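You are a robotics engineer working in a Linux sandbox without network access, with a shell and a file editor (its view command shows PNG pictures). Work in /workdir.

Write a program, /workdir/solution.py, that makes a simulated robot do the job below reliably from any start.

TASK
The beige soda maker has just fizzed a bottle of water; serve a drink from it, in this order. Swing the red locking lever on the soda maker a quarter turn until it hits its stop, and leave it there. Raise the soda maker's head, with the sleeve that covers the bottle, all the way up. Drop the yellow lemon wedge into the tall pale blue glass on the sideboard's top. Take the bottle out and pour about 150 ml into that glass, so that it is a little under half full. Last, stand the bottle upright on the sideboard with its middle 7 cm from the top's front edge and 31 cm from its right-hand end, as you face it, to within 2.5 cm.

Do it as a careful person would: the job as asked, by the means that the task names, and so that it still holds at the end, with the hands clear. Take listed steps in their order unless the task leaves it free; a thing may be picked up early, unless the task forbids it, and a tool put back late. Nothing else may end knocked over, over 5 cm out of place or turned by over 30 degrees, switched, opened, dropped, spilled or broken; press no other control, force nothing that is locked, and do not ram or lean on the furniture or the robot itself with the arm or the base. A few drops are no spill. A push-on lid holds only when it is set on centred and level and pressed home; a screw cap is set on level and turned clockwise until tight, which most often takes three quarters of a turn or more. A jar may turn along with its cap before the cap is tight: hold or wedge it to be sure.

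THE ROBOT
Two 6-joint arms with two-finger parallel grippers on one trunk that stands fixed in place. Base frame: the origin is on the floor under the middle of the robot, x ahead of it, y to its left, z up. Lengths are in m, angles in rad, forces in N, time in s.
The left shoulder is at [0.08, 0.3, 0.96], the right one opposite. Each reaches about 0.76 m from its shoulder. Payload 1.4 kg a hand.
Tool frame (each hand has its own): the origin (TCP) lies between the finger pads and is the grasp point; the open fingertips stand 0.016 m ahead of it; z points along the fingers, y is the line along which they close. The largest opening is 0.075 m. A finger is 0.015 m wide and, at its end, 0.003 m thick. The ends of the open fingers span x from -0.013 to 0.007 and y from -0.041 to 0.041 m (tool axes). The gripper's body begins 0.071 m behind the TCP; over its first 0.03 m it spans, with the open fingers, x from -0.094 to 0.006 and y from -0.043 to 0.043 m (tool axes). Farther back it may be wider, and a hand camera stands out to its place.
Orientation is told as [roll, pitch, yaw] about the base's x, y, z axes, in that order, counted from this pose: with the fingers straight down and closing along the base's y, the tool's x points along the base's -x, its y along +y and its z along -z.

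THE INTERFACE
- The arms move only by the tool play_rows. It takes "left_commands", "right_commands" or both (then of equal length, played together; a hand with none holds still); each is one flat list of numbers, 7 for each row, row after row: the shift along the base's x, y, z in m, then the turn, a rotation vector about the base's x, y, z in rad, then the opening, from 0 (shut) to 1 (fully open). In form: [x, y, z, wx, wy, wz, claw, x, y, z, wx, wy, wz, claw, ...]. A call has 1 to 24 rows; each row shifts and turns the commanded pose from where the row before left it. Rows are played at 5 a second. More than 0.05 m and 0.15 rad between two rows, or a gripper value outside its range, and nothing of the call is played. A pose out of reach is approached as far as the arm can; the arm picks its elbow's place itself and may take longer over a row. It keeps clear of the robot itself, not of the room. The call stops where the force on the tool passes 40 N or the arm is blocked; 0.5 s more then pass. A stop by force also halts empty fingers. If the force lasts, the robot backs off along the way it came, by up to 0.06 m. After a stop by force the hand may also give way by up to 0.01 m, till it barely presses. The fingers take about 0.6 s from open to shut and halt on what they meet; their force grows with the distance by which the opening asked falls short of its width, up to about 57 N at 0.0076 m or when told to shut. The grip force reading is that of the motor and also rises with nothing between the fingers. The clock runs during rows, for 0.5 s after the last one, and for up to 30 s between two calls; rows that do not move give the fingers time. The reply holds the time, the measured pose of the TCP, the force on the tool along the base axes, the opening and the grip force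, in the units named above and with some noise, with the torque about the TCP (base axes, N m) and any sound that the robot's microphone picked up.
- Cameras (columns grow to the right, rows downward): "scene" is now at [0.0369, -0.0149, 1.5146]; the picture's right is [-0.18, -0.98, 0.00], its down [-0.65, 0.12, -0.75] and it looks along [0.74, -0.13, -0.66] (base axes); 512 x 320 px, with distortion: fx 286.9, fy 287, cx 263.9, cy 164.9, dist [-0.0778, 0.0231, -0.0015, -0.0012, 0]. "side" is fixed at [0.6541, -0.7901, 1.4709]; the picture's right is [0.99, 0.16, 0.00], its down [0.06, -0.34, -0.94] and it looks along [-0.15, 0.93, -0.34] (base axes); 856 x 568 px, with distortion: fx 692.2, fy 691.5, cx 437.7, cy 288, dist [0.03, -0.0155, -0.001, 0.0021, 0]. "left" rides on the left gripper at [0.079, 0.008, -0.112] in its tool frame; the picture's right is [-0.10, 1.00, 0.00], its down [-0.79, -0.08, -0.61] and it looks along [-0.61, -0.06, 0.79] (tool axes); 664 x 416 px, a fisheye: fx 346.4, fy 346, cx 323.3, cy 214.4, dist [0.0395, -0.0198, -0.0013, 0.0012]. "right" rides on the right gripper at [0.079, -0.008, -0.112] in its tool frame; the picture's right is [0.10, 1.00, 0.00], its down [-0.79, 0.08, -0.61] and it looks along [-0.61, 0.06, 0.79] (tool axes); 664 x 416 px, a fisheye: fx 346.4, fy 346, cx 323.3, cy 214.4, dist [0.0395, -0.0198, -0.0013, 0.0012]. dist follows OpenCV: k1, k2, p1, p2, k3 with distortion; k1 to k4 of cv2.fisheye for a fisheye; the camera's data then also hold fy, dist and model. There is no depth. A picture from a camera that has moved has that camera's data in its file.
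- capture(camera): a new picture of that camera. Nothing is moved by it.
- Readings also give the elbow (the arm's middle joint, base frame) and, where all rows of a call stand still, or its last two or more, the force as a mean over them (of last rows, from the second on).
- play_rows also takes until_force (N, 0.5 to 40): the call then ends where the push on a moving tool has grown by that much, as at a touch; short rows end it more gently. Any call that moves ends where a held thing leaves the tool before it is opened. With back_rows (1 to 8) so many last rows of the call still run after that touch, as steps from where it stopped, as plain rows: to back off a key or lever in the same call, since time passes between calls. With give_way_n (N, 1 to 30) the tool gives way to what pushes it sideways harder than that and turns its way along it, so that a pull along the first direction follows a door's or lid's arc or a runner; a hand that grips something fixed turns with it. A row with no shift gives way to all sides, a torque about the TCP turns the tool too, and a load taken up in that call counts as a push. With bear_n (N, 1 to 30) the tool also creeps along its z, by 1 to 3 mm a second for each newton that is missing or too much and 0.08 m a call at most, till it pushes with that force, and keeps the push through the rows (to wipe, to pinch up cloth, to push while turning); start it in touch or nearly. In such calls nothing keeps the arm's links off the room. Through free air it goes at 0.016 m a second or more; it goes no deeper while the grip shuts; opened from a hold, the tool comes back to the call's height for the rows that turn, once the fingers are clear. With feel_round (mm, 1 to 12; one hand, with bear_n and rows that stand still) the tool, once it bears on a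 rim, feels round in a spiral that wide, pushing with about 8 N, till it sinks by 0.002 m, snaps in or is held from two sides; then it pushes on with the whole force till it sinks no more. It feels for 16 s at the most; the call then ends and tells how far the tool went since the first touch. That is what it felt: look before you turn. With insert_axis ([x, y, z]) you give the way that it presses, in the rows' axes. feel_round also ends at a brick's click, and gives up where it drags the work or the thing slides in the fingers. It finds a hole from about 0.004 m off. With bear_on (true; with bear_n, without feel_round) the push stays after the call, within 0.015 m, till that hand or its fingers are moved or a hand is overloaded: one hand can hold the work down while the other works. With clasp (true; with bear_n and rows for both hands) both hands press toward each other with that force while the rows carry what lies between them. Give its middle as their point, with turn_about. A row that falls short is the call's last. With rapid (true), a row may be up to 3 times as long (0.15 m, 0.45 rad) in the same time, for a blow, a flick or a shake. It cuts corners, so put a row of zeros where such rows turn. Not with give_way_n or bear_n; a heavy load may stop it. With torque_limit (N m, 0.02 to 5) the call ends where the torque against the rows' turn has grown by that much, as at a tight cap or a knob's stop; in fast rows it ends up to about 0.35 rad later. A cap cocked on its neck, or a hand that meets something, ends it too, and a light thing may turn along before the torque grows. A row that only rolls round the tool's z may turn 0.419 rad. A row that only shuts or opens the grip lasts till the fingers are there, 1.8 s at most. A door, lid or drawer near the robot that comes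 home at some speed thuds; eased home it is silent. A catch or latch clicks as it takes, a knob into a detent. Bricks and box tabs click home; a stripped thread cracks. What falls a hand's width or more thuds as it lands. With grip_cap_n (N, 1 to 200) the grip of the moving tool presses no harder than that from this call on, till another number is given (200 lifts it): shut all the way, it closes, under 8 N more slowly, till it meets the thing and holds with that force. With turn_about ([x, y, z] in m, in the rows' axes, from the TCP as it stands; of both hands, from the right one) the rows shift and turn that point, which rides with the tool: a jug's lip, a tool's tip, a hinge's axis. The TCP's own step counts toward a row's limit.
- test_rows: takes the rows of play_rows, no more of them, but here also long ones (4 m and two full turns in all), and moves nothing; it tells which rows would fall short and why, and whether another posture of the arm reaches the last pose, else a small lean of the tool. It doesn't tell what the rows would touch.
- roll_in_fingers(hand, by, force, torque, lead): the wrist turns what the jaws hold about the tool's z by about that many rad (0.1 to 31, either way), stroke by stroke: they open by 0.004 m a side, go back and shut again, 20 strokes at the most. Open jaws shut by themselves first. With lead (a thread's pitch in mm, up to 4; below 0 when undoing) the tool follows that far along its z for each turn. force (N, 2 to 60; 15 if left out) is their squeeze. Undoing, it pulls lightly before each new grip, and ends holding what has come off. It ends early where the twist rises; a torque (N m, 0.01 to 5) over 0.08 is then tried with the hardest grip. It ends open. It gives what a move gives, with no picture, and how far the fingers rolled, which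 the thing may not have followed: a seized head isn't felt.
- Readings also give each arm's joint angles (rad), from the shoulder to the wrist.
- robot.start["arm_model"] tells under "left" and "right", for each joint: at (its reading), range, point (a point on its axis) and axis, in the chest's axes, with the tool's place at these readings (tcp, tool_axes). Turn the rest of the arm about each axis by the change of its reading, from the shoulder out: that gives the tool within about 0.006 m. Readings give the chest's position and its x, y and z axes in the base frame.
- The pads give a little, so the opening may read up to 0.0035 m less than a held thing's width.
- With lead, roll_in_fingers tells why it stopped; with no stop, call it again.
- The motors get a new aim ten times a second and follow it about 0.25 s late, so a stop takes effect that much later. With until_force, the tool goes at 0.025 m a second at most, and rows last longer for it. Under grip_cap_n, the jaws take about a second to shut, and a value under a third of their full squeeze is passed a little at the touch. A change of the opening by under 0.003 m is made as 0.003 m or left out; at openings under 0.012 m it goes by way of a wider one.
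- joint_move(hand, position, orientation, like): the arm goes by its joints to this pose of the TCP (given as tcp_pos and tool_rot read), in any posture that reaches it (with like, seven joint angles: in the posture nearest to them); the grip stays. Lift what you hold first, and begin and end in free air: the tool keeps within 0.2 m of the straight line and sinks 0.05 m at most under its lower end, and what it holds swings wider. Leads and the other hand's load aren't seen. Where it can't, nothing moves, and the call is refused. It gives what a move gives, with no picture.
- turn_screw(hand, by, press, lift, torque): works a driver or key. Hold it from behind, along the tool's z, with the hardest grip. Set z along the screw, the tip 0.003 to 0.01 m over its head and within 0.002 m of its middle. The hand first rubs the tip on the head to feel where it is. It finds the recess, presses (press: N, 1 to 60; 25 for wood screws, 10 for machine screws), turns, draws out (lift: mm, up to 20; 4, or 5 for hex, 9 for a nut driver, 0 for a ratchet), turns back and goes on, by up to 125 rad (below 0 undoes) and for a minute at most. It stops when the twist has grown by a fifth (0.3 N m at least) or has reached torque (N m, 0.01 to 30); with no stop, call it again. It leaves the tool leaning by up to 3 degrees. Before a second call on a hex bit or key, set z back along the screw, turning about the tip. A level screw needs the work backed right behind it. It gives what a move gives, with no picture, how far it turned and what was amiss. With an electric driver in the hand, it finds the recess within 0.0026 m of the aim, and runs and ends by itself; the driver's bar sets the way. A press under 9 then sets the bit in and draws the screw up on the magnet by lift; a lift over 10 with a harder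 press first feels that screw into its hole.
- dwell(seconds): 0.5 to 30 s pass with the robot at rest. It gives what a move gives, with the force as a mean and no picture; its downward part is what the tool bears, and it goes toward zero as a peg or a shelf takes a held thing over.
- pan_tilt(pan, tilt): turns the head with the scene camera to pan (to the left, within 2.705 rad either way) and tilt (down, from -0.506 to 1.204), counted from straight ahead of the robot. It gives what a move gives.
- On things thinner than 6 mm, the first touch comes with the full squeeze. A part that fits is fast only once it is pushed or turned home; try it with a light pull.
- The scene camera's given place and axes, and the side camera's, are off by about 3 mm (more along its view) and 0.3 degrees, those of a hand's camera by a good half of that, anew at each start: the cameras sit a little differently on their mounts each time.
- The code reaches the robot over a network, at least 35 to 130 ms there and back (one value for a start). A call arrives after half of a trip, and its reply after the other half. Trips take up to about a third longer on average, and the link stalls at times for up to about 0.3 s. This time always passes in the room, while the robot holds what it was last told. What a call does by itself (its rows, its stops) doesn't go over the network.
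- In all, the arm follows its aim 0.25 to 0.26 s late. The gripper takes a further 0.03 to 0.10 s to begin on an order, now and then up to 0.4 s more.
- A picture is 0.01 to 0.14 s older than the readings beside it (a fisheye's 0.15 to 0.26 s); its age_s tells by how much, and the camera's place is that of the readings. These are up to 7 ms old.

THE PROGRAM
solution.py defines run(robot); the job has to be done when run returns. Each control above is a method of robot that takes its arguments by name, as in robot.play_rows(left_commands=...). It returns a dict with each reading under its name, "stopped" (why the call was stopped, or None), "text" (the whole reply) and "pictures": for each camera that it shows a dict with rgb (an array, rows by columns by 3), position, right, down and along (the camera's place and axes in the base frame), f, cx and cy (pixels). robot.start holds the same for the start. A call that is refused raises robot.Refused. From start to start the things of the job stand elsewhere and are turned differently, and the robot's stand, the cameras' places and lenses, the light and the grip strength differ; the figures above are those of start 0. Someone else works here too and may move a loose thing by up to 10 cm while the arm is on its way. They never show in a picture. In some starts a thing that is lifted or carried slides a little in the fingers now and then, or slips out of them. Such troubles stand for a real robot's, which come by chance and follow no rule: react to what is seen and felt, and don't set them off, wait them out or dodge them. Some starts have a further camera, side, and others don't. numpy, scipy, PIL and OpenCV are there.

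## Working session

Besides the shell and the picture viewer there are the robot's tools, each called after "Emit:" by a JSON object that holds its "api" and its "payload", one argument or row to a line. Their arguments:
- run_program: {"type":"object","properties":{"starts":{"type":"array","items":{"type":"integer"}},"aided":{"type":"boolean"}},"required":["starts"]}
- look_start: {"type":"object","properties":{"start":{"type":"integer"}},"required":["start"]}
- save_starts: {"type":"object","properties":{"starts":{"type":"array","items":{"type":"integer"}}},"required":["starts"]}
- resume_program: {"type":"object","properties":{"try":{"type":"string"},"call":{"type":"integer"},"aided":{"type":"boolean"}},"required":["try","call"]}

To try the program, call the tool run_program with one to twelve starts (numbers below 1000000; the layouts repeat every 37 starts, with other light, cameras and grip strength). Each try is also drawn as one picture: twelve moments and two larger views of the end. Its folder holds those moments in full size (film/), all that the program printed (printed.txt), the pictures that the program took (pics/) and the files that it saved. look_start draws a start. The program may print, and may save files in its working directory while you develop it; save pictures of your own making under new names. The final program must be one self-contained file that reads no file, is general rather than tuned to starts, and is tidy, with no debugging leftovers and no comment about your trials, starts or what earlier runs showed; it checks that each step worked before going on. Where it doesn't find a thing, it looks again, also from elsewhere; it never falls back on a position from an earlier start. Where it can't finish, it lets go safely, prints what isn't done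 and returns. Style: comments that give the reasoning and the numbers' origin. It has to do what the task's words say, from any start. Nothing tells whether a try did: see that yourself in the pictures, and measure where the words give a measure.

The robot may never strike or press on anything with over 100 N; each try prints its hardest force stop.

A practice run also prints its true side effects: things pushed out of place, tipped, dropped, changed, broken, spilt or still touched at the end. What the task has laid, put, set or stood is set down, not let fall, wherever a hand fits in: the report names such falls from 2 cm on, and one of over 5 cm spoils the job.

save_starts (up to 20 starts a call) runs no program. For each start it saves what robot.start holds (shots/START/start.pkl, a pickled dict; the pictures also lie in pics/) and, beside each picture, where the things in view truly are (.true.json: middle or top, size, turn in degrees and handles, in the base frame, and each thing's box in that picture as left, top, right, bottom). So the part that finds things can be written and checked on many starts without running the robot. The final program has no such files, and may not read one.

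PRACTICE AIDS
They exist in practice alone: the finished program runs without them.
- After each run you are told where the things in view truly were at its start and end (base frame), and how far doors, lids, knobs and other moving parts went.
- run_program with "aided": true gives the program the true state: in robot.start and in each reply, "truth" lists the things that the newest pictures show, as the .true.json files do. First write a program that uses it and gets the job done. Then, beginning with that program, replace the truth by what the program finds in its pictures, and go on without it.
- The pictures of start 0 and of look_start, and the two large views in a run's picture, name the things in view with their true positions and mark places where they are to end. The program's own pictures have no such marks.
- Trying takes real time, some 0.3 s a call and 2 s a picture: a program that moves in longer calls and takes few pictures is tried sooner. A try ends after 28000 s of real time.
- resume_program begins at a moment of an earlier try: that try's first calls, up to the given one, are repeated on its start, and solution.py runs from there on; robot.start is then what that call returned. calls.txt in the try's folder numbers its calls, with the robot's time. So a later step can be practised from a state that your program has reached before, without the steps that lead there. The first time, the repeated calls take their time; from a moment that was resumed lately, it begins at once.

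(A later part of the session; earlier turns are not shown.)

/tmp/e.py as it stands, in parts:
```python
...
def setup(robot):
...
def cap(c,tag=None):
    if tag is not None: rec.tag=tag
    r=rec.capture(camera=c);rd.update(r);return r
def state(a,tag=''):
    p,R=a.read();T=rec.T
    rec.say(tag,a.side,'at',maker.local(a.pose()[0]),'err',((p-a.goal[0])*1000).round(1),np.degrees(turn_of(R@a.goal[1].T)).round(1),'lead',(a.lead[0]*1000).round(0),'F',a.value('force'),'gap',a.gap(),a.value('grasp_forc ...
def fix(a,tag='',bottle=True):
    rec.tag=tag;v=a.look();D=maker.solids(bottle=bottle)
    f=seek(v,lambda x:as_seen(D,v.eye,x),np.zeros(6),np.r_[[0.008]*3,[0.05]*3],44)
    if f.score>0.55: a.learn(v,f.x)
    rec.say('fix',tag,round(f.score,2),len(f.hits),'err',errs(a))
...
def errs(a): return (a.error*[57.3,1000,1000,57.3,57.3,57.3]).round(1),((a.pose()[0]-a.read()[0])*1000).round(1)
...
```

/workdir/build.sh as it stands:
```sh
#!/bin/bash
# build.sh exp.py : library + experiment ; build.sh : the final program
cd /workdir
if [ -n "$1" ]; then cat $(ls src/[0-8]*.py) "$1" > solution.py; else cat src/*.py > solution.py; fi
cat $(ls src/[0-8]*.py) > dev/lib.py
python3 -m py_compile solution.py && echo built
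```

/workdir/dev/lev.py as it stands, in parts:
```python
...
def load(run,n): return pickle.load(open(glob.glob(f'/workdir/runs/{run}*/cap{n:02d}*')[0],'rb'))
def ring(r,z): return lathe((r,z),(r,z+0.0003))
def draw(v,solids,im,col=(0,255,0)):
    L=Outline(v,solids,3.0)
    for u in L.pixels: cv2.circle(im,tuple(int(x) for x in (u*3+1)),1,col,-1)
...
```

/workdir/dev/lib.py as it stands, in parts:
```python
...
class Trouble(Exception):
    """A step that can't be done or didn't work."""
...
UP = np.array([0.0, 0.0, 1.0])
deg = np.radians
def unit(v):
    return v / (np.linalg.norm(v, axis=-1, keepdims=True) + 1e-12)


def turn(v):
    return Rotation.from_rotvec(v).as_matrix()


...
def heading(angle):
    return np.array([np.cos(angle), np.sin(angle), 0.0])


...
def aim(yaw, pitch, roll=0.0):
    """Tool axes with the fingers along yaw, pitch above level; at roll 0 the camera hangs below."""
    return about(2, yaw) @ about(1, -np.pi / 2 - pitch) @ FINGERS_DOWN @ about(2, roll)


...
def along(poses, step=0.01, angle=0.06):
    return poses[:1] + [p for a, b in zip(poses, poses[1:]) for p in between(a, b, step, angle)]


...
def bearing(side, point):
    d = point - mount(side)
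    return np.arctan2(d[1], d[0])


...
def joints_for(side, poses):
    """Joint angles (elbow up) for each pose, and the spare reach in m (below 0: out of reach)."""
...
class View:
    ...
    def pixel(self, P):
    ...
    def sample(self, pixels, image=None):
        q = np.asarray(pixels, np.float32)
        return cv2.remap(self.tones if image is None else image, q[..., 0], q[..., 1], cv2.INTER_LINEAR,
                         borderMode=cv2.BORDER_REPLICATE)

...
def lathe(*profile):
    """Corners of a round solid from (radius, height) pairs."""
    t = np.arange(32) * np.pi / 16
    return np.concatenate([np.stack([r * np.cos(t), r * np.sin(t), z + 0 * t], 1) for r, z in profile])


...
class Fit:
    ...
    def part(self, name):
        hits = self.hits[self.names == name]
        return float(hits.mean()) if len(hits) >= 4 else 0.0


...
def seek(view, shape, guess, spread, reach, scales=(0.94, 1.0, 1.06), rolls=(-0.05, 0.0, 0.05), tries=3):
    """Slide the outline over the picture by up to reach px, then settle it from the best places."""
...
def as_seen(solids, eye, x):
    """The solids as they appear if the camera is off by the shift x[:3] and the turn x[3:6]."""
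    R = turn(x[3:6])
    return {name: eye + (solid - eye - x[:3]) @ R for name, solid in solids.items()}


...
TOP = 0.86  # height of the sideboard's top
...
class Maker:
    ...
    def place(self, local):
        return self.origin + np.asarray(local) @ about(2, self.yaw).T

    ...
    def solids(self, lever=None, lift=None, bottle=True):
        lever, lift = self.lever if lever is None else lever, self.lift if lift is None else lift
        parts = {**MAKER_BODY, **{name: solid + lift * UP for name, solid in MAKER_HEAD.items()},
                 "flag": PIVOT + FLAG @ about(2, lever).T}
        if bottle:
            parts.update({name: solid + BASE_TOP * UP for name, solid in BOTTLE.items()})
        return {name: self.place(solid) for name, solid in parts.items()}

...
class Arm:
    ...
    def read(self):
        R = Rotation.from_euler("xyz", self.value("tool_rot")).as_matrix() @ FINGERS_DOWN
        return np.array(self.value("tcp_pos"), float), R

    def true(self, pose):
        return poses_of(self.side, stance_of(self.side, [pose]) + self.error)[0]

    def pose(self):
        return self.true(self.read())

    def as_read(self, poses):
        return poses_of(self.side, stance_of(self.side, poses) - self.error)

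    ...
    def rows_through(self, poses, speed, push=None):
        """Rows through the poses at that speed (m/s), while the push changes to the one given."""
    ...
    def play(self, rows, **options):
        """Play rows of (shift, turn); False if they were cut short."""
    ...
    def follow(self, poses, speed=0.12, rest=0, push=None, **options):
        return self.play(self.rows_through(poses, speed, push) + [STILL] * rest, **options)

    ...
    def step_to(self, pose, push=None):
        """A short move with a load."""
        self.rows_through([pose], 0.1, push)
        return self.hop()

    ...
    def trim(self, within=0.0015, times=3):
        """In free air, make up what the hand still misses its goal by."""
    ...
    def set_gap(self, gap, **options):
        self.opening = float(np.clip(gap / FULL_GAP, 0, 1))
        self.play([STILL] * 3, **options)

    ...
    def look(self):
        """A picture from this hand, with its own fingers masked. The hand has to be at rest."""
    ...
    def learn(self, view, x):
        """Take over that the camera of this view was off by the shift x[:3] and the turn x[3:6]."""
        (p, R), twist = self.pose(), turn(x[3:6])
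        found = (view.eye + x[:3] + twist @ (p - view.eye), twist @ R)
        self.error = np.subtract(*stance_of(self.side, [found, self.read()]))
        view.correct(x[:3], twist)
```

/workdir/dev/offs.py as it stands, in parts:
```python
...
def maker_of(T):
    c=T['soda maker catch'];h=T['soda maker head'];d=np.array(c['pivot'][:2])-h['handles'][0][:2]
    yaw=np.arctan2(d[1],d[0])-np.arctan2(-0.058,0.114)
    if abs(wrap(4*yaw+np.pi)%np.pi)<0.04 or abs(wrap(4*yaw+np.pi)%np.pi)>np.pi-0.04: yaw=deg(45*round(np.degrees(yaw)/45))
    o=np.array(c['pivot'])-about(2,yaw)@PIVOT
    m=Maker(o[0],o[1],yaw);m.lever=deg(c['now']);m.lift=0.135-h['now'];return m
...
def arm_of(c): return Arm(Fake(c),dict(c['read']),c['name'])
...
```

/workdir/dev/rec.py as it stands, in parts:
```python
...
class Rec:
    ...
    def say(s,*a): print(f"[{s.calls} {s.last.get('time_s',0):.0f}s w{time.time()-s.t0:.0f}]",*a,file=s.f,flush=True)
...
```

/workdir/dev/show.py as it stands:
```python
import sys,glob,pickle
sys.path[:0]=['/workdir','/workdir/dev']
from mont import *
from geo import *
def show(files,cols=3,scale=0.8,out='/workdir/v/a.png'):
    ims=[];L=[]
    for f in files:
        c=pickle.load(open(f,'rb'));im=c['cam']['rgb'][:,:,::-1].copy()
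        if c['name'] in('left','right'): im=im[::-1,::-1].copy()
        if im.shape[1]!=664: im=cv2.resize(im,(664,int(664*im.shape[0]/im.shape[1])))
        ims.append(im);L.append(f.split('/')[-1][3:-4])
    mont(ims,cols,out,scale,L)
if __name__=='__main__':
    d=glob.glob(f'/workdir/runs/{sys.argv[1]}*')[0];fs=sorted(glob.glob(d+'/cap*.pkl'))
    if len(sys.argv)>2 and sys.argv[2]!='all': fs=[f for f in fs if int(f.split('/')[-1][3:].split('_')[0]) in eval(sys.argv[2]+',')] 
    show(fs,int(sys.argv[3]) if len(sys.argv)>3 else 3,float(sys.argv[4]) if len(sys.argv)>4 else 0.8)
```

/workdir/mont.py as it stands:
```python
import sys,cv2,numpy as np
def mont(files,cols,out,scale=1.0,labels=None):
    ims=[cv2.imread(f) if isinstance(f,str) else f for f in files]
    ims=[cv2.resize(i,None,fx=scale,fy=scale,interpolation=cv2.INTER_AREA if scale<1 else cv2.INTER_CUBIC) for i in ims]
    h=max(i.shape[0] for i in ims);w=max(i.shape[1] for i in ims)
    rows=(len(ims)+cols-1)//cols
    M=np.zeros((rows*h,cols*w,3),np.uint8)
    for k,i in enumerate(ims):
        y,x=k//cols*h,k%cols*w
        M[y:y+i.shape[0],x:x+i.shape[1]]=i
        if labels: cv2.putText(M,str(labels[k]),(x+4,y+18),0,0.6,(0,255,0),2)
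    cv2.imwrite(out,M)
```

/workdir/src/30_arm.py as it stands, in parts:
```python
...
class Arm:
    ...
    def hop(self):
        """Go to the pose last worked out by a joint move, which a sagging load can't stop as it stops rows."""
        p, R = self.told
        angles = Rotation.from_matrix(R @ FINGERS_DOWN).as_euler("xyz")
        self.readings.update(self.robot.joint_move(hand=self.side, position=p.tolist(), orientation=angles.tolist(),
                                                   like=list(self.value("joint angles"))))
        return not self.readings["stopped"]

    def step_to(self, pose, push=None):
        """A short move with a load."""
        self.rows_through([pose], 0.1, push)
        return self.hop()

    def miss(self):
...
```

View /workdir/v/a.png

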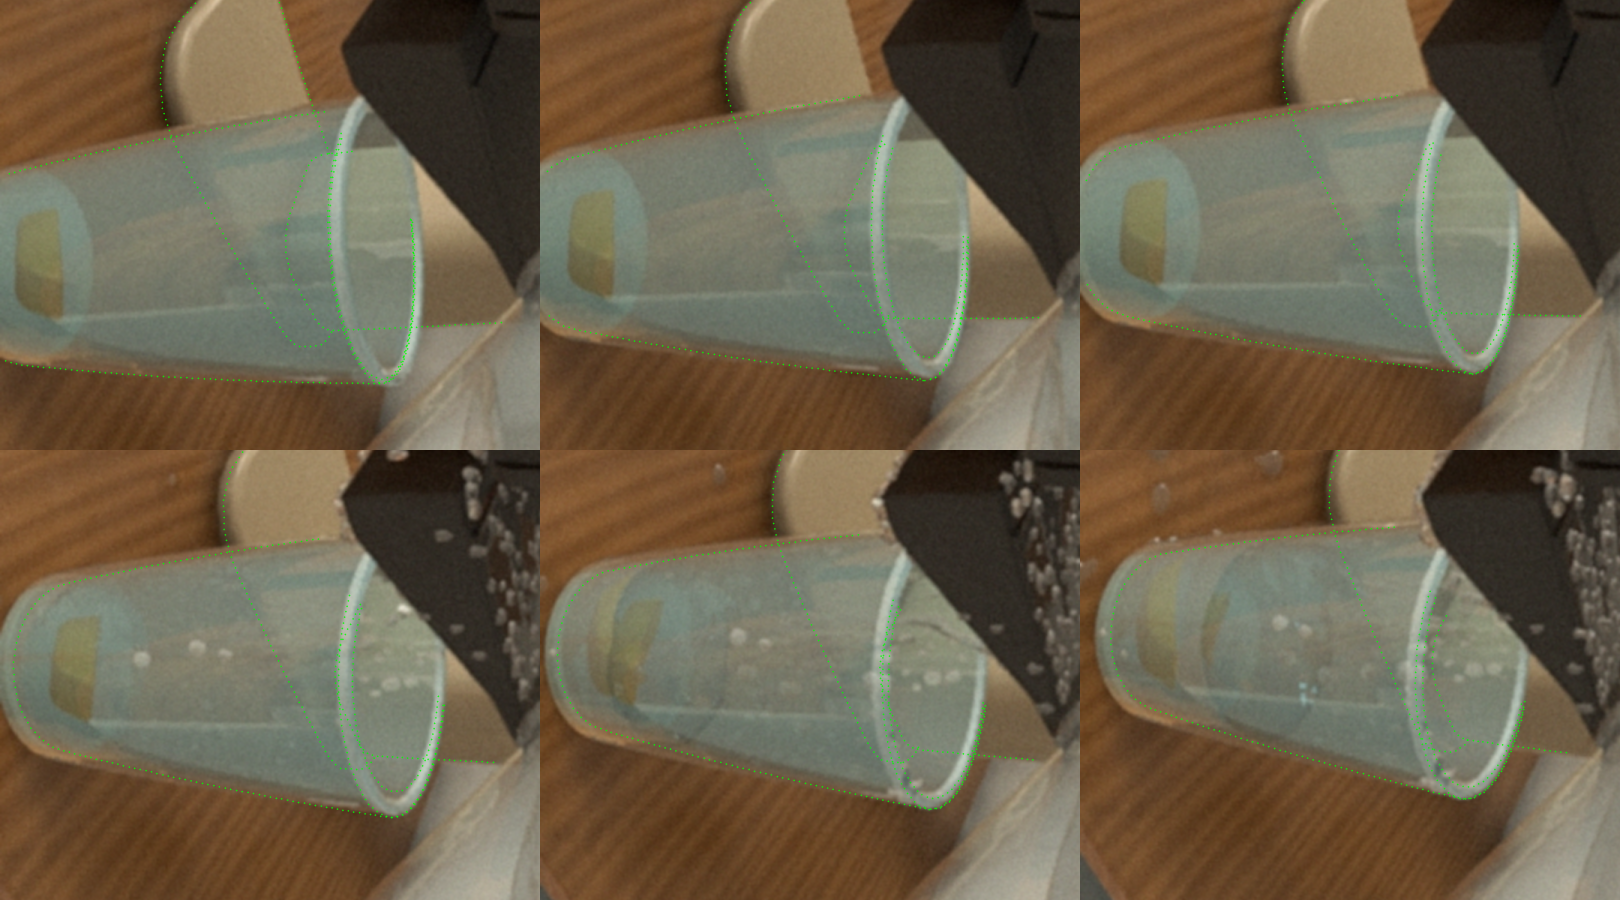

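```bash
cd /workdir; cat > dev/lev2.py <<'E'
from lev import *
ims=[];X={}
x0=np.r_[0.009,-0.0015,-0.005,-0.063,0.058,-0.015,0.031,0.033,0.875,0.028]
for n in (3,4,5,6,7,8,9,12,13,14,15):
    c=load('032',n);a=arm_of(c);m=maker_of(c['T']);v=a.look();g=np.array(c['T']['tall glass']['centre'])*[1,1,0]
    D=m.solids(bottle=False);D={k:D[k] for k in('column','flag','head','tab')}
    def shape(x):
        G={'clear glass':g+lathe((x[6],TOP),(0.036,0.99)),'clear rim':g+ring(0.036,0.99),'clear in':g+ring(x[7],0.99),'clear floor':g+ring(x[9],x[8])}
        return as_seen({**D,**G},v.eye,x)
    f=seek(v,shape,x0,np.r_[[0.005]*3,[0.03]*3,0.003,0.001,0.005,0.002],24,scales=(0.97,1,1.03),rolls=(-0.02,0,0.02),tries=5)
    print(n,round(f.score,2),f.x,[round(f.part(k),2) for k in('clear glass','clear rim','clear in','clear floor','column')])
    im=cv2.resize(v.rgb[:,:,::-1],None,fx=3,fy=3,interpolation=cv2.INTER_CUBIC);
    lab=im.astype(float);im=np.clip((lab-110)*2.5+128,0,255).astype(np.uint8)
    draw(v,shape(f.x),im)
    if n in(5,7,9,12,13,15): ims.append(im[::-1,::-1][300:900,0:800].copy())
mont(ims,3,'/workdir/v/a.png',0.7)
E
cd dev; python3 lev2.py
```

```text
3 0.61 [ 0.0077 -0.0023 -0.0071 -0.0593  0.061  -0.0162  0.0309  0.0336  0.8744  0.0286] [0.79, 0.55, 0.68, 0.18, 0.53]
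4 0.62 [ 0.0075 -0.0031 -0.0063 -0.0588  0.0645 -0.0167  0.0312  0.0336  0.8804  0.0266] [0.78, 0.53, 0.68, 0.31, 0.58]
5 0.61 [ 0.0076 -0.0026 -0.0062 -0.0625  0.0621 -0.0165  0.0312  0.0333  0.8737  0.0295] [0.81, 0.56, 0.64, 0.21, 0.57]
6 0.62 [ 0.0101 -0.0012 -0.0076 -0.0533  0.0556 -0.0123  0.0319  0.0337  0.8762  0.0296] [0.81, 0.53, 0.68, 0.21, 0.64]
7 0.63 [ 0.0102 -0.0011 -0.0082 -0.056   0.0554 -0.013   0.0318  0.0338  0.8709  0.0286] [0.79, 0.51, 0.68, 0.23, 0.63]
8 0.63 [ 0.0077 -0.0028 -0.005  -0.0656  0.0644 -0.0154  0.0315  0.0335  0.8797  0.0267] [0.77, 0.56, 0.63, 0.3, 0.63]
9 0.65 [ 0.0105 -0.0006 -0.0092 -0.0547  0.054  -0.0128  0.0317  0.0344  0.8727  0.0293] [0.83, 0.44, 0.72, 0.43, 0.64]
12 0.65 [ 0.0107  0.0002 -0.0088 -0.0507  0.0565 -0.0127  0.0316  0.0336  0.8771  0.0296] [0.83, 0.54, 0.63, 0.42, 0.65]
13 0.66 [ 0.0106  0.0001 -0.0094 -0.0531  0.0532 -0.0128  0.0317  0.0346  0.8776  0.0261] [0.84, 0.49, 0.7, 0.38, 0.66]
14 0.66 [ 0.0108 -0.     -0.0094 -0.0541  0.0522 -0.0143  0.0317  0.0346  0.8792  0.0268] [0.86, 0.48, 0.68, 0.37, 0.66]
15 0.66 [ 0.0113  0.0001 -0.0094 -0.0529  0.0524 -0.0121  0.0318  0.0348  0.8821  0.0291] [0.82, 0.48, 0.7, 0.39, 0.64]
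```

View /workdir/v/a.png

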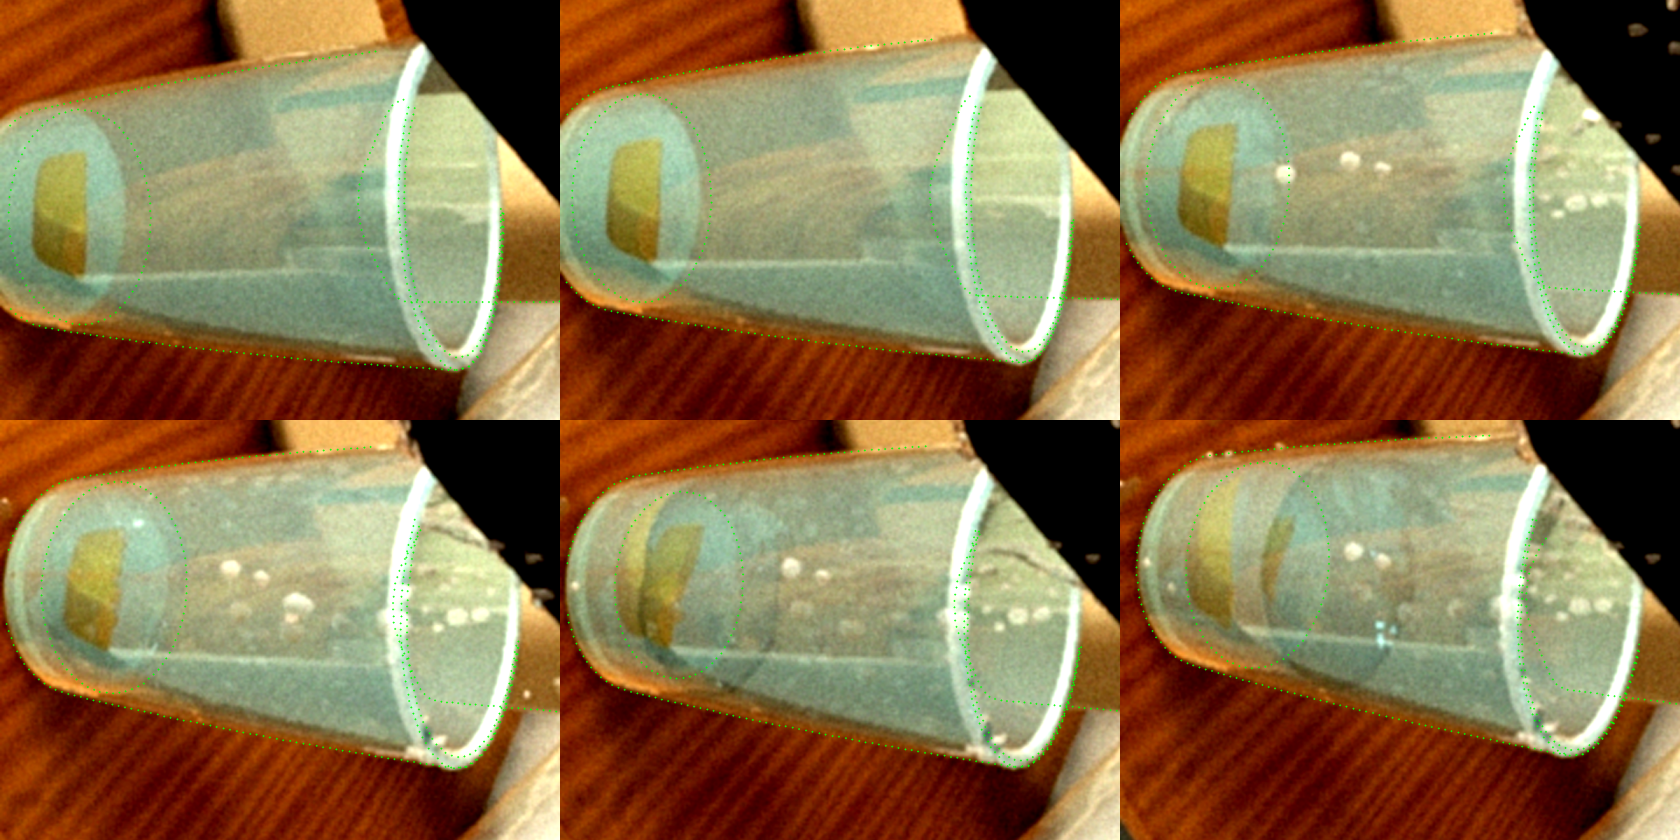

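```bash
cd /workdir; cat > dev/lev3.py <<'E'
from lev import *
ims=[];M={}
x0=np.r_[0.0105,-0.0005,-0.009,-0.054,0.054,-0.013]
H=np.arange(0.862,0.975,0.0005);psi=np.radians(np.arange(-180,180,3))
for n in (7,8,9,12,13,14,15):
    c=load('032',n);a=arm_of(c);m=maker_of(c['T']);v=a.look();g=np.array(c['T']['tall glass']['centre'])*[1,1,0]
    G={'clear glass':g+lathe((0.0317,TOP),(0.036,0.99)),'clear rim':g+ring(0.036,0.99),'clear in':g+ring(0.0337,0.99)}
    f=seek(v,lambda x:as_seen(G,v.eye,x),x0,np.r_[[0.003]*3,[0.015]*3],14,scales=(1,),rolls=(0,),tries=2)
    a.learn(v,f.x)
    d=v.eye-g;b=np.arctan2(d[1],d[0]);r=np.interp(H,[0.864,0.99],[0.0287,0.0335])
    P=g+np.stack([r[:,None]*np.cos(b+psi),r[:,None]*np.sin(b+psi),H[:,None]+0*psi],-1)
    M[n]=v.sample(v.pixel(P));print(n,f.score,f.x,v.eye-g)
rows=[]
for ch in range(3):
    rows.append(np.hstack([np.clip(128+(M[n][::-1,:,ch]-np.median(M[n][:,:,ch]))*(500 if ch==0 else 250),0,255) for n in M]))
rows.append(np.hstack([np.clip(128+(M[n]-M[7])[::-1,:,0]*700,0,255) for n in M]))
im=cv2.resize(np.vstack(rows).astype(np.uint8),None,fx=2,fy=1.3)
cv2.imwrite('/workdir/v/a.png',im)
E
cd dev; python3 lev3.py
```

```text
7 0.7253560343252009 [ 0.0106 -0.0002 -0.008  -0.0585  0.0578 -0.0145] [-0.08   -0.1309  1.0415]
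8 0.7481677106591357 [ 0.011   0.0004 -0.0082 -0.0609  0.0583 -0.0146] [-0.0799 -0.1306  1.0454]
9 0.7502018336017512 [ 0.0109  0.0005 -0.0081 -0.0612  0.0578 -0.0144] [-0.08   -0.1305  1.0452]
12 0.7433780730267552 [ 0.0112  0.0011 -0.0082 -0.0565  0.0588 -0.0131] [-0.0797 -0.1302  1.0497]
13 0.7418702397994323 [ 0.0111  0.0012 -0.0079 -0.0606  0.0574 -0.0137] [-0.0798 -0.1301  1.0501]
14 0.7475719250601021 [ 0.0115  0.0012 -0.0079 -0.0612  0.0569 -0.0145] [-0.08   -0.1297  1.0553]
15 0.7268221558482555 [ 0.0117  0.0017 -0.0078 -0.0626  0.0554 -0.0135] [-0.0799 -0.1293  1.0556]
```

View /workdir/v/a.png

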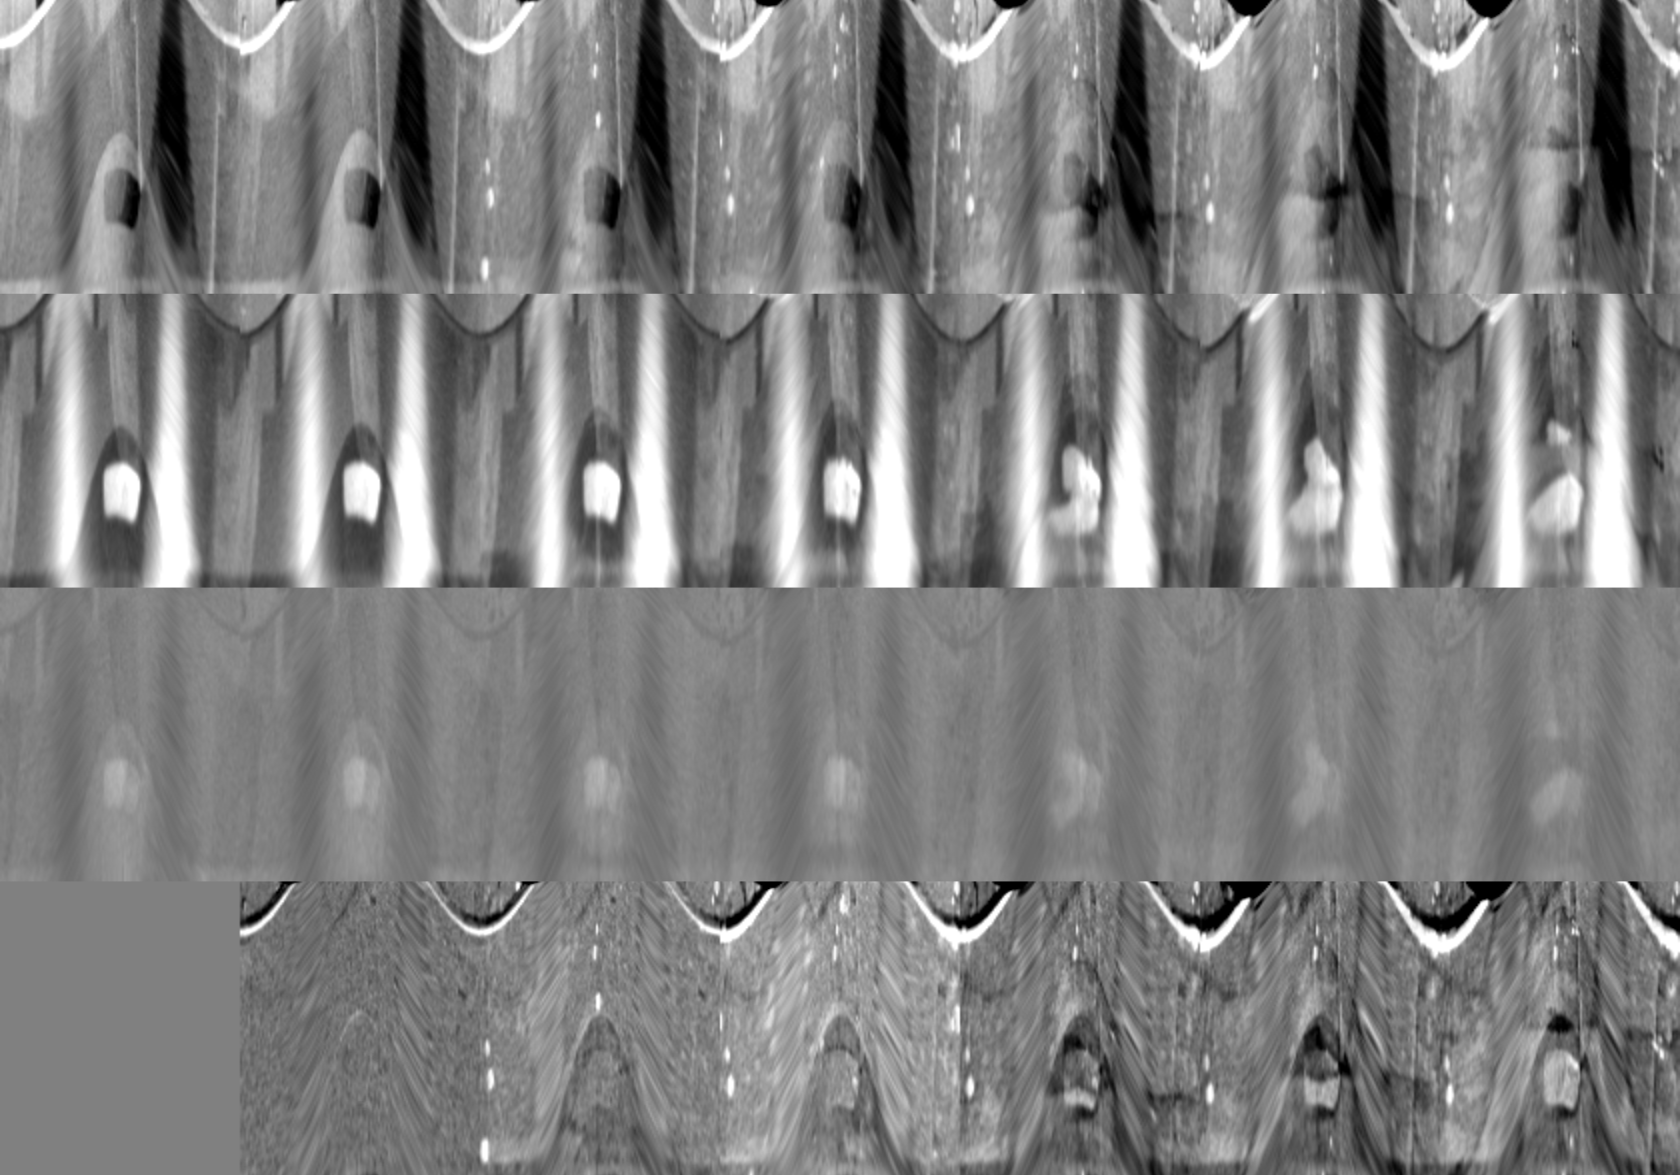

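```bash
cd /workdir; cat > dev/e1.py <<'E'
def bot(tag):
    b=rec.T['soda bottle'];rec.say(tag,'bottle',b['centre'],'tilt',b['tilt'],b['foot_top_z'],rec.T['tall glass']['centre'])
def ring(r,z): return lathe((r,z),(r,z+0.0003))
def gfix(a,g,tag,spread=(0.004,0.02),reach=20):
    rec.tag=tag;v=a.look()
    G={'clear glass':g+lathe((0.0317,TOP),(0.036,0.99)),'clear rim':g+ring(0.036,0.99),'clear in':g+ring(0.0337,0.99)}
    f=seek(v,lambda x:as_seen(G,v.eye,x),np.zeros(6),np.repeat(spread,3),reach,**({} if reach>20 else dict(scales=(1,),rolls=(0,),tries=1)))
    if f.score>0.55: a.learn(v,f.x)
    rec.say('gfix',tag,round(f.score,2),len(f.hits),errs(a));bot(tag)
def run(robot):
    setup(robot);a=arms['right']
    p,R=a.true(a.goal);back=-unit(R[:,2]*[1,1,0]);a.follow([(p+0.005*back,R)],0.03,1);a.trim(0.001)
    a.set_gap(0,grip_cap_n=200);cap('right','shut');state(a,'shut');bot('shut')
    p,R=a.pose();a.goal=a.read();a.push_at=R.T@(-0.14*UP);mouth=R.T@(maker.place([0,0,1.104])-p);rec.say('mouth',mouth)
    rows=a.rows_through([(p,R)],0.03,4.0*UP)+a.rows_through([(p+0.035*back,R)],0.04,4.8*UP)+a.rows_through([(p+0.12*back+0.035*UP,R)],0.08,5.5*UP)
    a.play(rows)
    g=np.array(rec.T['tall glass']['centre']);g[2]=0
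    yaw=bearing('right',g);out=heading(yaw+np.pi/2);axis=np.cross(UP,out);R0=aim(yaw+deg(25),deg(8))
    def at(th,short,high):
        R=turn(deg(th)*axis)@R0;return g-short*out+(0.99+high)*UP-R@mouth,R
    p1=at(0,0.07,0.17);p1=(p1[0]-0.08*heading(yaw),p1[1])
    way=[(p+0.12*back+0.07*UP,R),p1,at(30,0.05,0.15),at(55,0.03,0.11),at(72,0.018,0.07)]
    rec.say(joints_for('right',a.as_read(way))[1])
    rec.say('ok',a.follow(way,0.14));gfix(a,g,'r72',(0.01,0.05),60)
    a.step_to(at(79,0.014,0.05));gfix(a,g,'r79')
    for th in (83,86,88,89.5,90.5):
        a.step_to(at(th,0.013,0.045));gfix(a,g,f'r{th}')
    for k in range(3):
        rd.update(rec.dwell(seconds=0.5));gfix(a,g,f'h{k}')
        if k==1: cap('side')
    a.step_to(at(78,0.013,0.05),4.2*UP);gfix(a,g,'b78');rd.update(rec.dwell(seconds=0.5));gfix(a,g,'b78');cap('side');cap('scene')
    goal=np.array([0.52,0.07,0]);Rg=aim(bearing('right',goal),deg(8))
    def over(h): return goal+(TOP+0.23+h)*UP-Rg@mouth,Rg
    rec.say('ok',a.follow([at(55,0.03,0.11),at(30,0.05,0.15),p1,(over(0.05)[0]-0.06*heading(deg(20)),Rg),over(0.04)],0.16));fix(a,'over',False);state(a,'over');bot('over');cap('scene');cap('side')
E
cat dev/exp_common.py dev/e1.py > /tmp/e.py; ./build.sh /tmp/e.py
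```

```text
built
```

Emit:
{"api": "resume_program", "payload": {
  "try": "020_start23",
  "call": 209,
  "aided": true
}}

```text
start 23: the program ran to its end; ended at 276 s after 39 calls; force stops 0; side effects: soda bottle is still touched; picture: runs/033_start23/film.png
truly, at the start (base frame, m): soda maker catch middle [0.706, -0.026, 1.176], turned to 0.0 degrees (shut 0.0, open 90.0); soda maker head middle [0.657, 0.027, 1.132], slid to 0.135 (shut 0.0, open 0.138); lemon wedge middle [0.568, 0.121, 0.867], turned -161.0 degrees; tall glass middle [0.622, -0.183, 0.925], turned 136.0 degrees; soda bottle middle [0.656, 0.027, 0.989], turned 180.0 degrees; sideboard top [0.511, 0.76, 0.86], turned -180.0 degrees; filter spigot middle [0.644, 0.287, 1.044], turned to 0.0 degrees (shut 0.0, open 60.0); linen cupboard drawer middle [0.624, 0.1, 0.733], slid to 0.0 (shut 0.0, open 0.304); water filter middle [0.734, 0.287, 0.99], turned -90.0 degrees; dispenser knob middle [0.606, 0.62, 1.026], turned to 0.0 degrees (shut 0.0, open 360.0); filter reservoir middle [0.756, 0.287, 1.145], turned -90.0 degrees; cereal dispenser middle [0.676, 0.62, 1.035], turned -90.0 degrees
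truly, at the end (base frame, m): soda maker catch middle [0.699, -0.051, 1.176], turned to 90.0 degrees (shut 0.0, open 90.0); soda maker head middle [0.641, -0.006, 1.267], slid to 0.0002 (shut 0.0, open 0.138); lemon wedge middle [0.612, -0.183, 0.884], turned 86.0 degrees; tall glass middle [0.622, -0.173, 0.925], turned 121.0 degrees; soda bottle middle [0.524, 0.074, 0.989], turned -156.0 degrees; sideboard top [0.511, 0.76, 0.86], turned -180.0 degrees; soda maker middle [0.684, 0.005, 1.08], turned -76.0 degrees; fizz button middle [0.645, -0.005, 1.294], slid to -0.0 (shut 0.0, open 0.003); filter spigot middle [0.644, 0.287, 1.044], turned to 0.0 degrees (shut 0.0, open 60.0); filter reservoir middle [0.756, 0.287, 1.145], turned -90.0 degrees; water filter middle [0.734, 0.287, 0.99], turned -90.0 degrees; linen cupboard drawer middle [0.624, 0.1, 0.733], slid to 0.0 (shut 0.0, open 0.304); dispenser knob middle [0.606, 0.62, 1.026], turned to 0.0 degrees (shut 0.0, open 360.0)
truly, parts that move: soda maker catch turns from 0 (shut) to 90 (open) degrees: 0 at the start, 0 to 90 on the way, 90 at the end; soda maker head slides from 0 (shut) to 138 (open) mm: 135 at the start, 0.2 to 135 on the way, 0.2 at the end; filter spigot turns from 0 (shut) to 60 (open) degrees: 0 at the start, 0 to 0 on the way, 0 at the end; linen cupboard drawer slides from 0 (shut) to 304 (open) mm: 0 at the start, 0 to 0 on the way, 0 at the end; dispenser knob turns from 0 (shut) to 360 (open) degrees: 0 at the start, 0 to 0 on the way, 0 at the end; fizz button slides from 0 (shut) to 3 (open) mm: -0 at the start, -0 to -0 on the way, -0 at the end
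```

```bash
cd /workdir; cut -c1-200 runs/033_start23/log.txt; ls runs/033_start23 | grep cap | tr '\n' ' '; python3 dev/show.py 033 "3,4,6,7,8,9,10,11,12,15,16,18" 3 0.75
```

```text
[0 240s w0] restored
[7 246s w32] shut right at [-0.0079 -0.0016  1.0929] err [-0.1 -0.7 -0.5] [ 0.2  0.2 -0.3] lead [-1. -3. 11.] F [2.9, 1.4, -0.4] gap 0.0354 57.6 | lever 90.0 head 0.0002
[7 246s w32] shut bottle [0.641, -0.005, 0.989] tilt 0 [0.874, 1.104] [0.622, -0.183, 0.925]
[7 246s w32] mouth [-0.0099 -0.      0.0095]
[8 249s w43] [0.0895 0.0696 0.0827 0.1021 0.0799]
[9 254s w59]    !! ['stopped in row 18 (right hand): the arm was blocked; the commanded pose is now the measured one']
[9 254s w59] ok False
[10 254s w63] gfix r72 0.54 272 (array([-0.4, 12. , -2.4,  4. , -0.1, -2.7]), array([  4.8,  -4.5, -15.3]))
[10 254s w63] r72 bottle [0.635, -0.298, 0.963] tilt 62 [0.865, 1.062] [0.622, -0.176, 0.928]
[12 255s w75] gfix r79 0.51 277 (array([-0.4, 12. , -2.4,  4. , -0.1, -2.7]), array([  5.6,  -4.2, -15.8]))
[12 255s w75] r79 bottle [0.65, -0.301, 0.98] tilt 70 [0.896, 1.064] [0.628, -0.176, 0.928]
[14 256s w87] gfix r83 0.47 285 (array([-0.4, 12. , -2.4,  4. , -0.1, -2.7]), array([  5.8,  -3.9, -15.9]))
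[14 256s w87] r83 bottle [0.654, -0.304, 0.988] tilt 74 [0.912, 1.065] [0.63, -0.178, 0.928]
[16 258s w94] gfix r86 0.48 295 (array([-0.4, 12. , -2.4,  4. , -0.1, -2.7]), array([  5.8,  -3.8, -15.9]))
[16 258s w94] r86 bottle [0.655, -0.304, 0.994] tilt 77 [0.923, 1.065] [0.63, -0.178, 0.928]
[18 259s w109] gfix r88 0.49 290 (array([-0.4, 12. , -2.4,  4. , -0.1, -2.7]), array([  5.8,  -3.7, -15.9]))
[18 259s w109] r88 bottle [0.655, -0.305, 0.998] tilt 80 [0.93, 1.066] [0.63, -0.178, 0.928]
[20 260s w140] gfix r89.5 0.5 299 (array([-0.4, 12. , -2.4,  4. , -0.1, -2.7]), array([  5.8,  -3.6, -15.8]))
[20 260s w140] r89.5 bottle [0.655, -0.304, 1.001] tilt 81 [0.936, 1.066] [0.63, -0.178, 0.928]
[22 261s w166] gfix r90.5 0.5 301 (array([-0.4, 12. , -2.4,  4. , -0.1, -2.7]), array([  5.8,  -3.6, -15.8]))
[22 261s w166] r90.5 bottle [0.656, -0.305, 1.002] tilt 82 [0.938, 1.066] [0.63, -0.178, 0.928]
[24 263s w179] gfix h0 0.51 294 (array([-0.4, 12. , -2.4,  4. , -0.1, -2.7]), array([  5.8,  -3.6, -15.8]))
[24 263s w179] h0 bottle [0.656, -0.305, 1.002] tilt 82 [0.938, 1.066] [0.63, -0.178, 0.928]
[26 264s w189] gfix h1 0.5 297 (array([-0.4, 12. , -2.4,  4. , -0.1, -2.7]), array([  5.8,  -3.6, -15.8]))
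[26 264s w189] h1 bottle [0.656, -0.305, 1.002] tilt 82 [0.938, 1.066] [0.63, -0.178, 0.928]
[29 266s w203] gfix h2 0.49 300 (array([-0.4, 12. , -2.4,  4. , -0.1, -2.7]), array([  5.8,  -3.6, -15.8]))
[29 266s w203] h2 bottle [0.656, -0.305, 1.002] tilt 82 [0.938, 1.066] [0.63, -0.178, 0.928]
[31 267s w228] gfix b78 0.45 300 (array([-0.4, 12. , -2.4,  4. , -0.1, -2.7]), array([  6.,  -4., -16.]))
[31 267s w228] b78 bottle [0.657, -0.296, 0.987] tilt 73 [0.907, 1.066] [0.63, -0.174, 0.929]
[33 269s w237] gfix b78 0.45 300 (array([-0.4, 12. , -2.4,  4. , -0.1, -2.7]), array([  6.,  -4., -16.]))
[33 269s w237] b78 bottle [0.657, -0.296, 0.987] tilt 73 [0.908, 1.066] [0.63, -0.174, 0.929]
[36 275s w266] ok True
[37 275s w270] fix over 0.73 379 err (array([-0.2,  8.8,  0.8,  5.1, -0.3, -2. ]), array([  8.2,   0.8, -20.8]))
[37 275s w270] over right at [-0.1109  0.1004  1.0958] err [ -0.5   0.1 -21.9] [-2.5  3.7 -0.1] lead [0. 0. 0.] F [-6.9, -5.4, -6.8] gap 0.0346 58.2 | lever 90.0 head 0.0002
[37 275s w270] over bottle [0.524, 0.074, 0.989] tilt 4 [0.871, 1.107] [0.622, -0.173, 0.925]
cap01_scene_.pkl cap02_right_shut.pkl cap03_right_r72.pkl cap04_right_r79.pkl cap05_right_r83.pkl cap06_right_r86.pkl cap07_right_r88.pkl cap08_right_r89.5.pkl cap09_right_r90.5.pkl cap10_right_h0.pkl cap11_right_h1.pkl cap12_side_h1.pkl cap13_right_h2.pkl cap14_right_b78.pkl cap15_right_b78.pkl cap16_side_b78.pkl cap17_scene_b78.pkl cap18_right_over.pkl cap19_scene_over.pkl cap20_side_over.pkl 
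```

View /workdir/v/a.png

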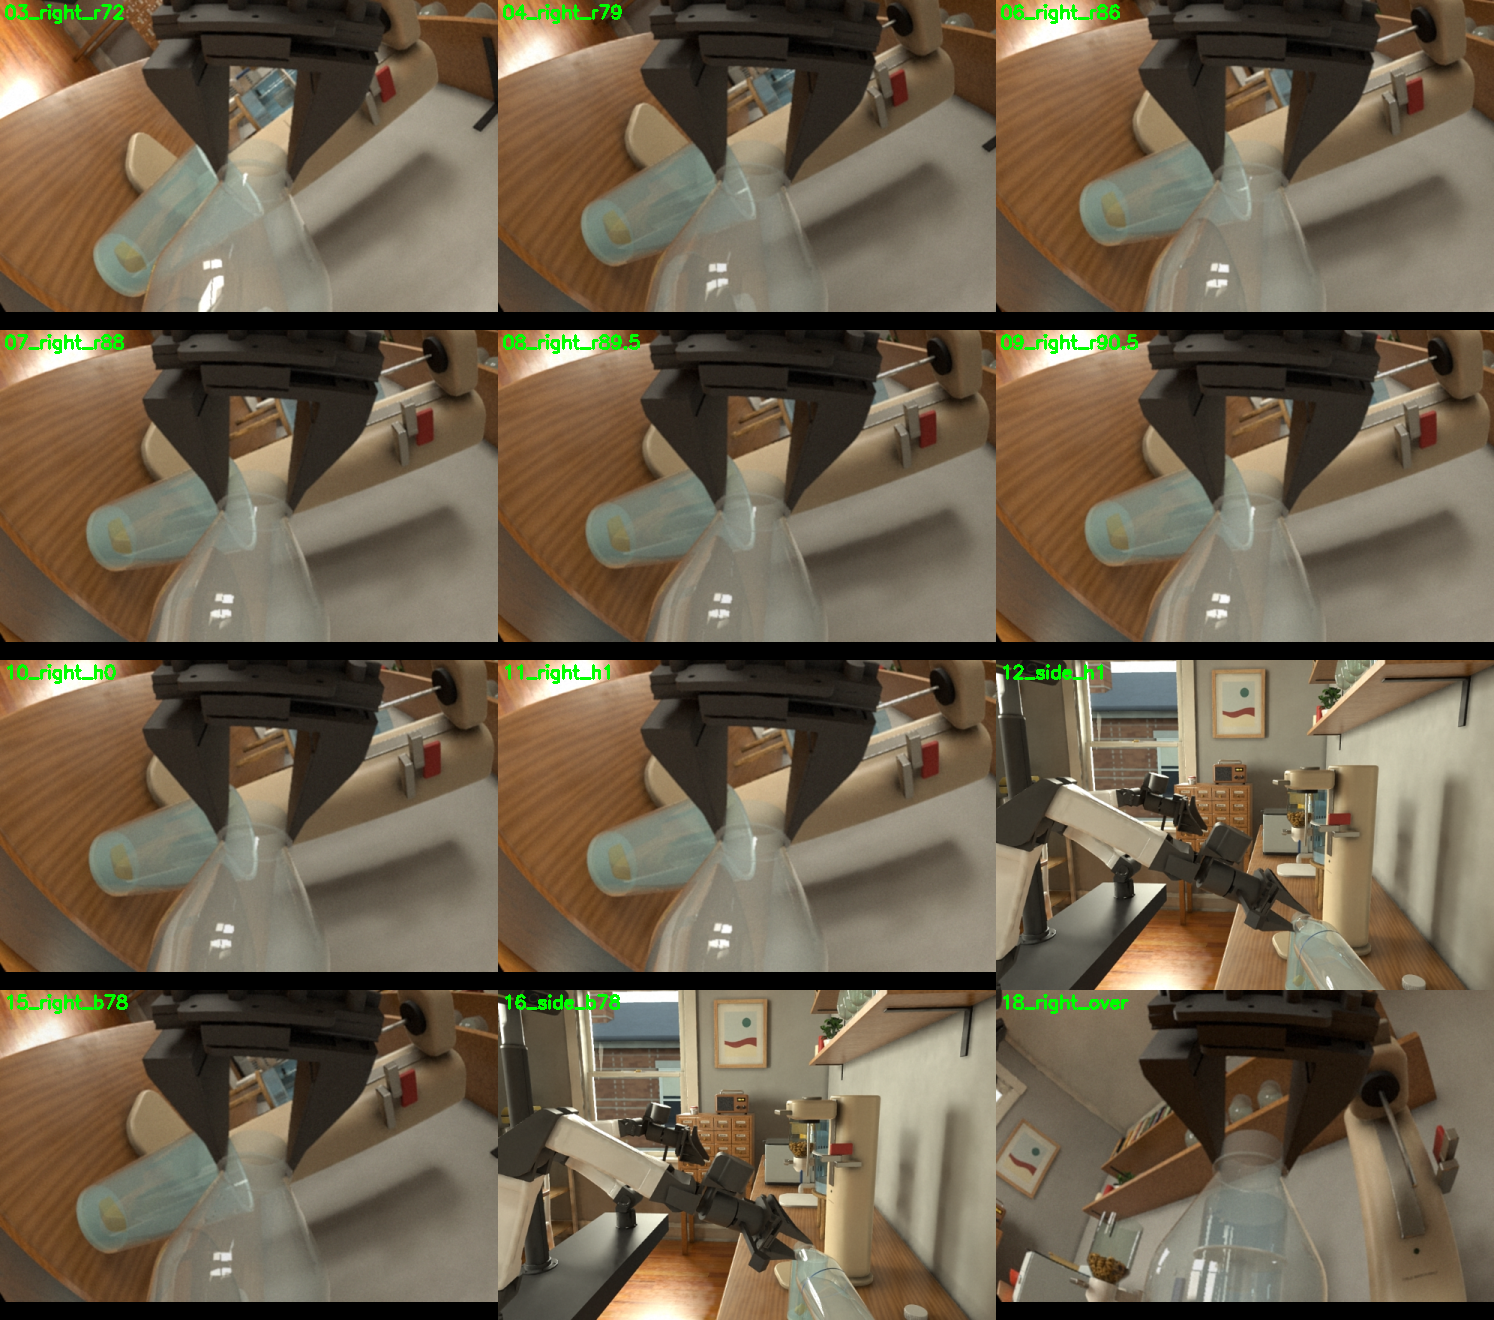

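```bash
cd /workdir; python3 - <<'E'
s=open('src/30_arm.py').read()
s=s.replace('''    def step_to(self, pose, push=None):
        """A short move with a load."""
        self.rows_through([pose], 0.1, push)
        return self.hop()
''','''    def carry(self, poses, push=None):
        """Go through the poses with a load, in hops so short that it neither sloshes nor swings wide."""
        for pose in along([self.true(self.goal)] + poses, 0.075, 0.4)[1:]:
            self.rows_through([pose], 0.1, push)
            if not self.hop():
                raise Trouble(f"the {self.side} hand was stopped with its load")
''')
open('src/30_arm.py','w').write(s)
s=open('dev/e1.py').read()
s=s.replace("rec.say('ok',a.follow(way,0.14))","a.carry(way)").replace("a.step_to(at(79,0.014,0.05))","a.carry([at(79,0.014,0.05)])").replace("a.step_to(at(th,0.013,0.045))","a.carry([at(th,0.013,0.045)])").replace("a.step_to(at(78,0.013,0.05),4.2*UP)","a.carry([at(78,0.013,0.05)],4.2*UP)")
s=s.replace("rec.say('ok',a.follow([at(55,0.03,0.11),at(30,0.05,0.15),p1,(over(0.05)[0]-0.06*heading(deg(20)),Rg),over(0.04)],0.16))","a.carry([at(55,0.03,0.11),at(30,0.05,0.15),p1,(over(0.05)[0]-0.06*heading(deg(20)),Rg),over(0.04)])")
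s+='''    a.carry([over(0.02)]);fix(a,'low',False);state(a,'low');bot('low')
    a.follow([over(-0.002)],0.03,0,push=4.2*UP) if 0 else None
    a.play(a.rows_through([over(-0.002)],0.04)+a.rows_through([over(-0.002)],0.04,1.5*UP)+a.rows_through([over(-0.002)],0.04,-0.5*UP));fix(a,'down',False);state(a,'down');bot('down')
    a.set_gap(0.075);cap('right','open');state(a,'open');bot('open')
    p,R=a.pose();a.follow([(p-0.1*unit(R[:,2]*[1,1,0])+0.02*UP,R)],0.1,1,push=0*UP);cap('right','off');bot('off');cap('scene');cap('side')
'''
open('dev/e1.py','w').write(s)
E
cat dev/exp_common.py dev/e1.py > /tmp/e.py; ./build.sh /tmp/e.py
```

```text
built
```

Emit:
{"api": "resume_program", "payload": {
  "try": "020_start23",
  "call": 209,
  "aided": true
}}

```text
start 23: the program ran to its end; ended at 294 s after 68 calls; force stops 0; side effects: none; picture: runs/034_start23/film.png
truly, at the start (base frame, m): soda maker catch middle [0.706, -0.026, 1.176], turned to 0.0 degrees (shut 0.0, open 90.0); soda maker head middle [0.657, 0.027, 1.132], slid to 0.135 (shut 0.0, open 0.138); lemon wedge middle [0.568, 0.121, 0.867], turned -161.0 degrees; tall glass middle [0.622, -0.183, 0.925], turned 136.0 degrees; soda bottle middle [0.656, 0.027, 0.989], turned 180.0 degrees; sideboard top [0.511, 0.76, 0.86], turned -180.0 degrees; filter spigot middle [0.644, 0.287, 1.044], turned to 0.0 degrees (shut 0.0, open 60.0); linen cupboard drawer middle [0.624, 0.1, 0.733], slid to 0.0 (shut 0.0, open 0.304); water filter middle [0.734, 0.287, 0.99], turned -90.0 degrees; dispenser knob middle [0.606, 0.62, 1.026], turned to 0.0 degrees (shut 0.0, open 360.0); filter reservoir middle [0.756, 0.287, 1.145], turned -90.0 degrees; cereal dispenser middle [0.676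, 0.62, 1.035], turned -90.0 degrees
truly, at the end (base frame, m): soda maker catch middle [0.699, -0.051, 1.176], turned to 90.0 degrees (shut 0.0, open 90.0); soda maker head middle [0.641, -0.006, 1.267], slid to 0.0002 (shut 0.0, open 0.138); lemon wedge middle [0.614, -0.195, 0.884], turned 99.0 degrees; tall glass middle [0.622, -0.183, 0.925], turned 136.0 degrees; soda bottle middle [0.528, 0.072, 0.975], turned -154.0 degrees; sideboard top [0.511, 0.76, 0.86], turned -180.0 degrees; fizz button middle [0.645, -0.005, 1.294], slid to -0.0 (shut 0.0, open 0.003); soda maker middle [0.684, 0.005, 1.08], turned -76.0 degrees; filter spigot middle [0.644, 0.287, 1.044], turned to 0.0 degrees (shut 0.0, open 60.0); dispenser knob middle [0.606, 0.62, 1.026], turned to 0.0 degrees (shut 0.0, open 360.0); filter reservoir middle [0.756, 0.287, 1.145], turned -90.0 degrees; water filter middle [0.734, 0.287, 0.99], turned -90.0 degrees; linen cupboard drawer middle [0.624, 0.1, 0.733], slid to 0.0 (shut 0.0, open 0.304)
truly, parts that move: soda maker catch turns from 0 (shut) to 90 (open) degrees: 0 at the start, 0 to 90 on the way, 90 at the end; soda maker head slides from 0 (shut) to 138 (open) mm: 135 at the start, 0.2 to 135 on the way, 0.2 at the end; filter spigot turns from 0 (shut) to 60 (open) degrees: 0 at the start, 0 to 0 on the way, 0 at the end; linen cupboard drawer slides from 0 (shut) to 304 (open) mm: 0 at the start, 0 to 0 on the way, 0 at the end; dispenser knob turns from 0 (shut) to 360 (open) degrees: 0 at the start, 0 to 0 on the way, 0 at the end; fizz button slides from 0 (shut) to 3 (open) mm: -0 at the start, -0 to -0 on the way, -0 at the end
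```

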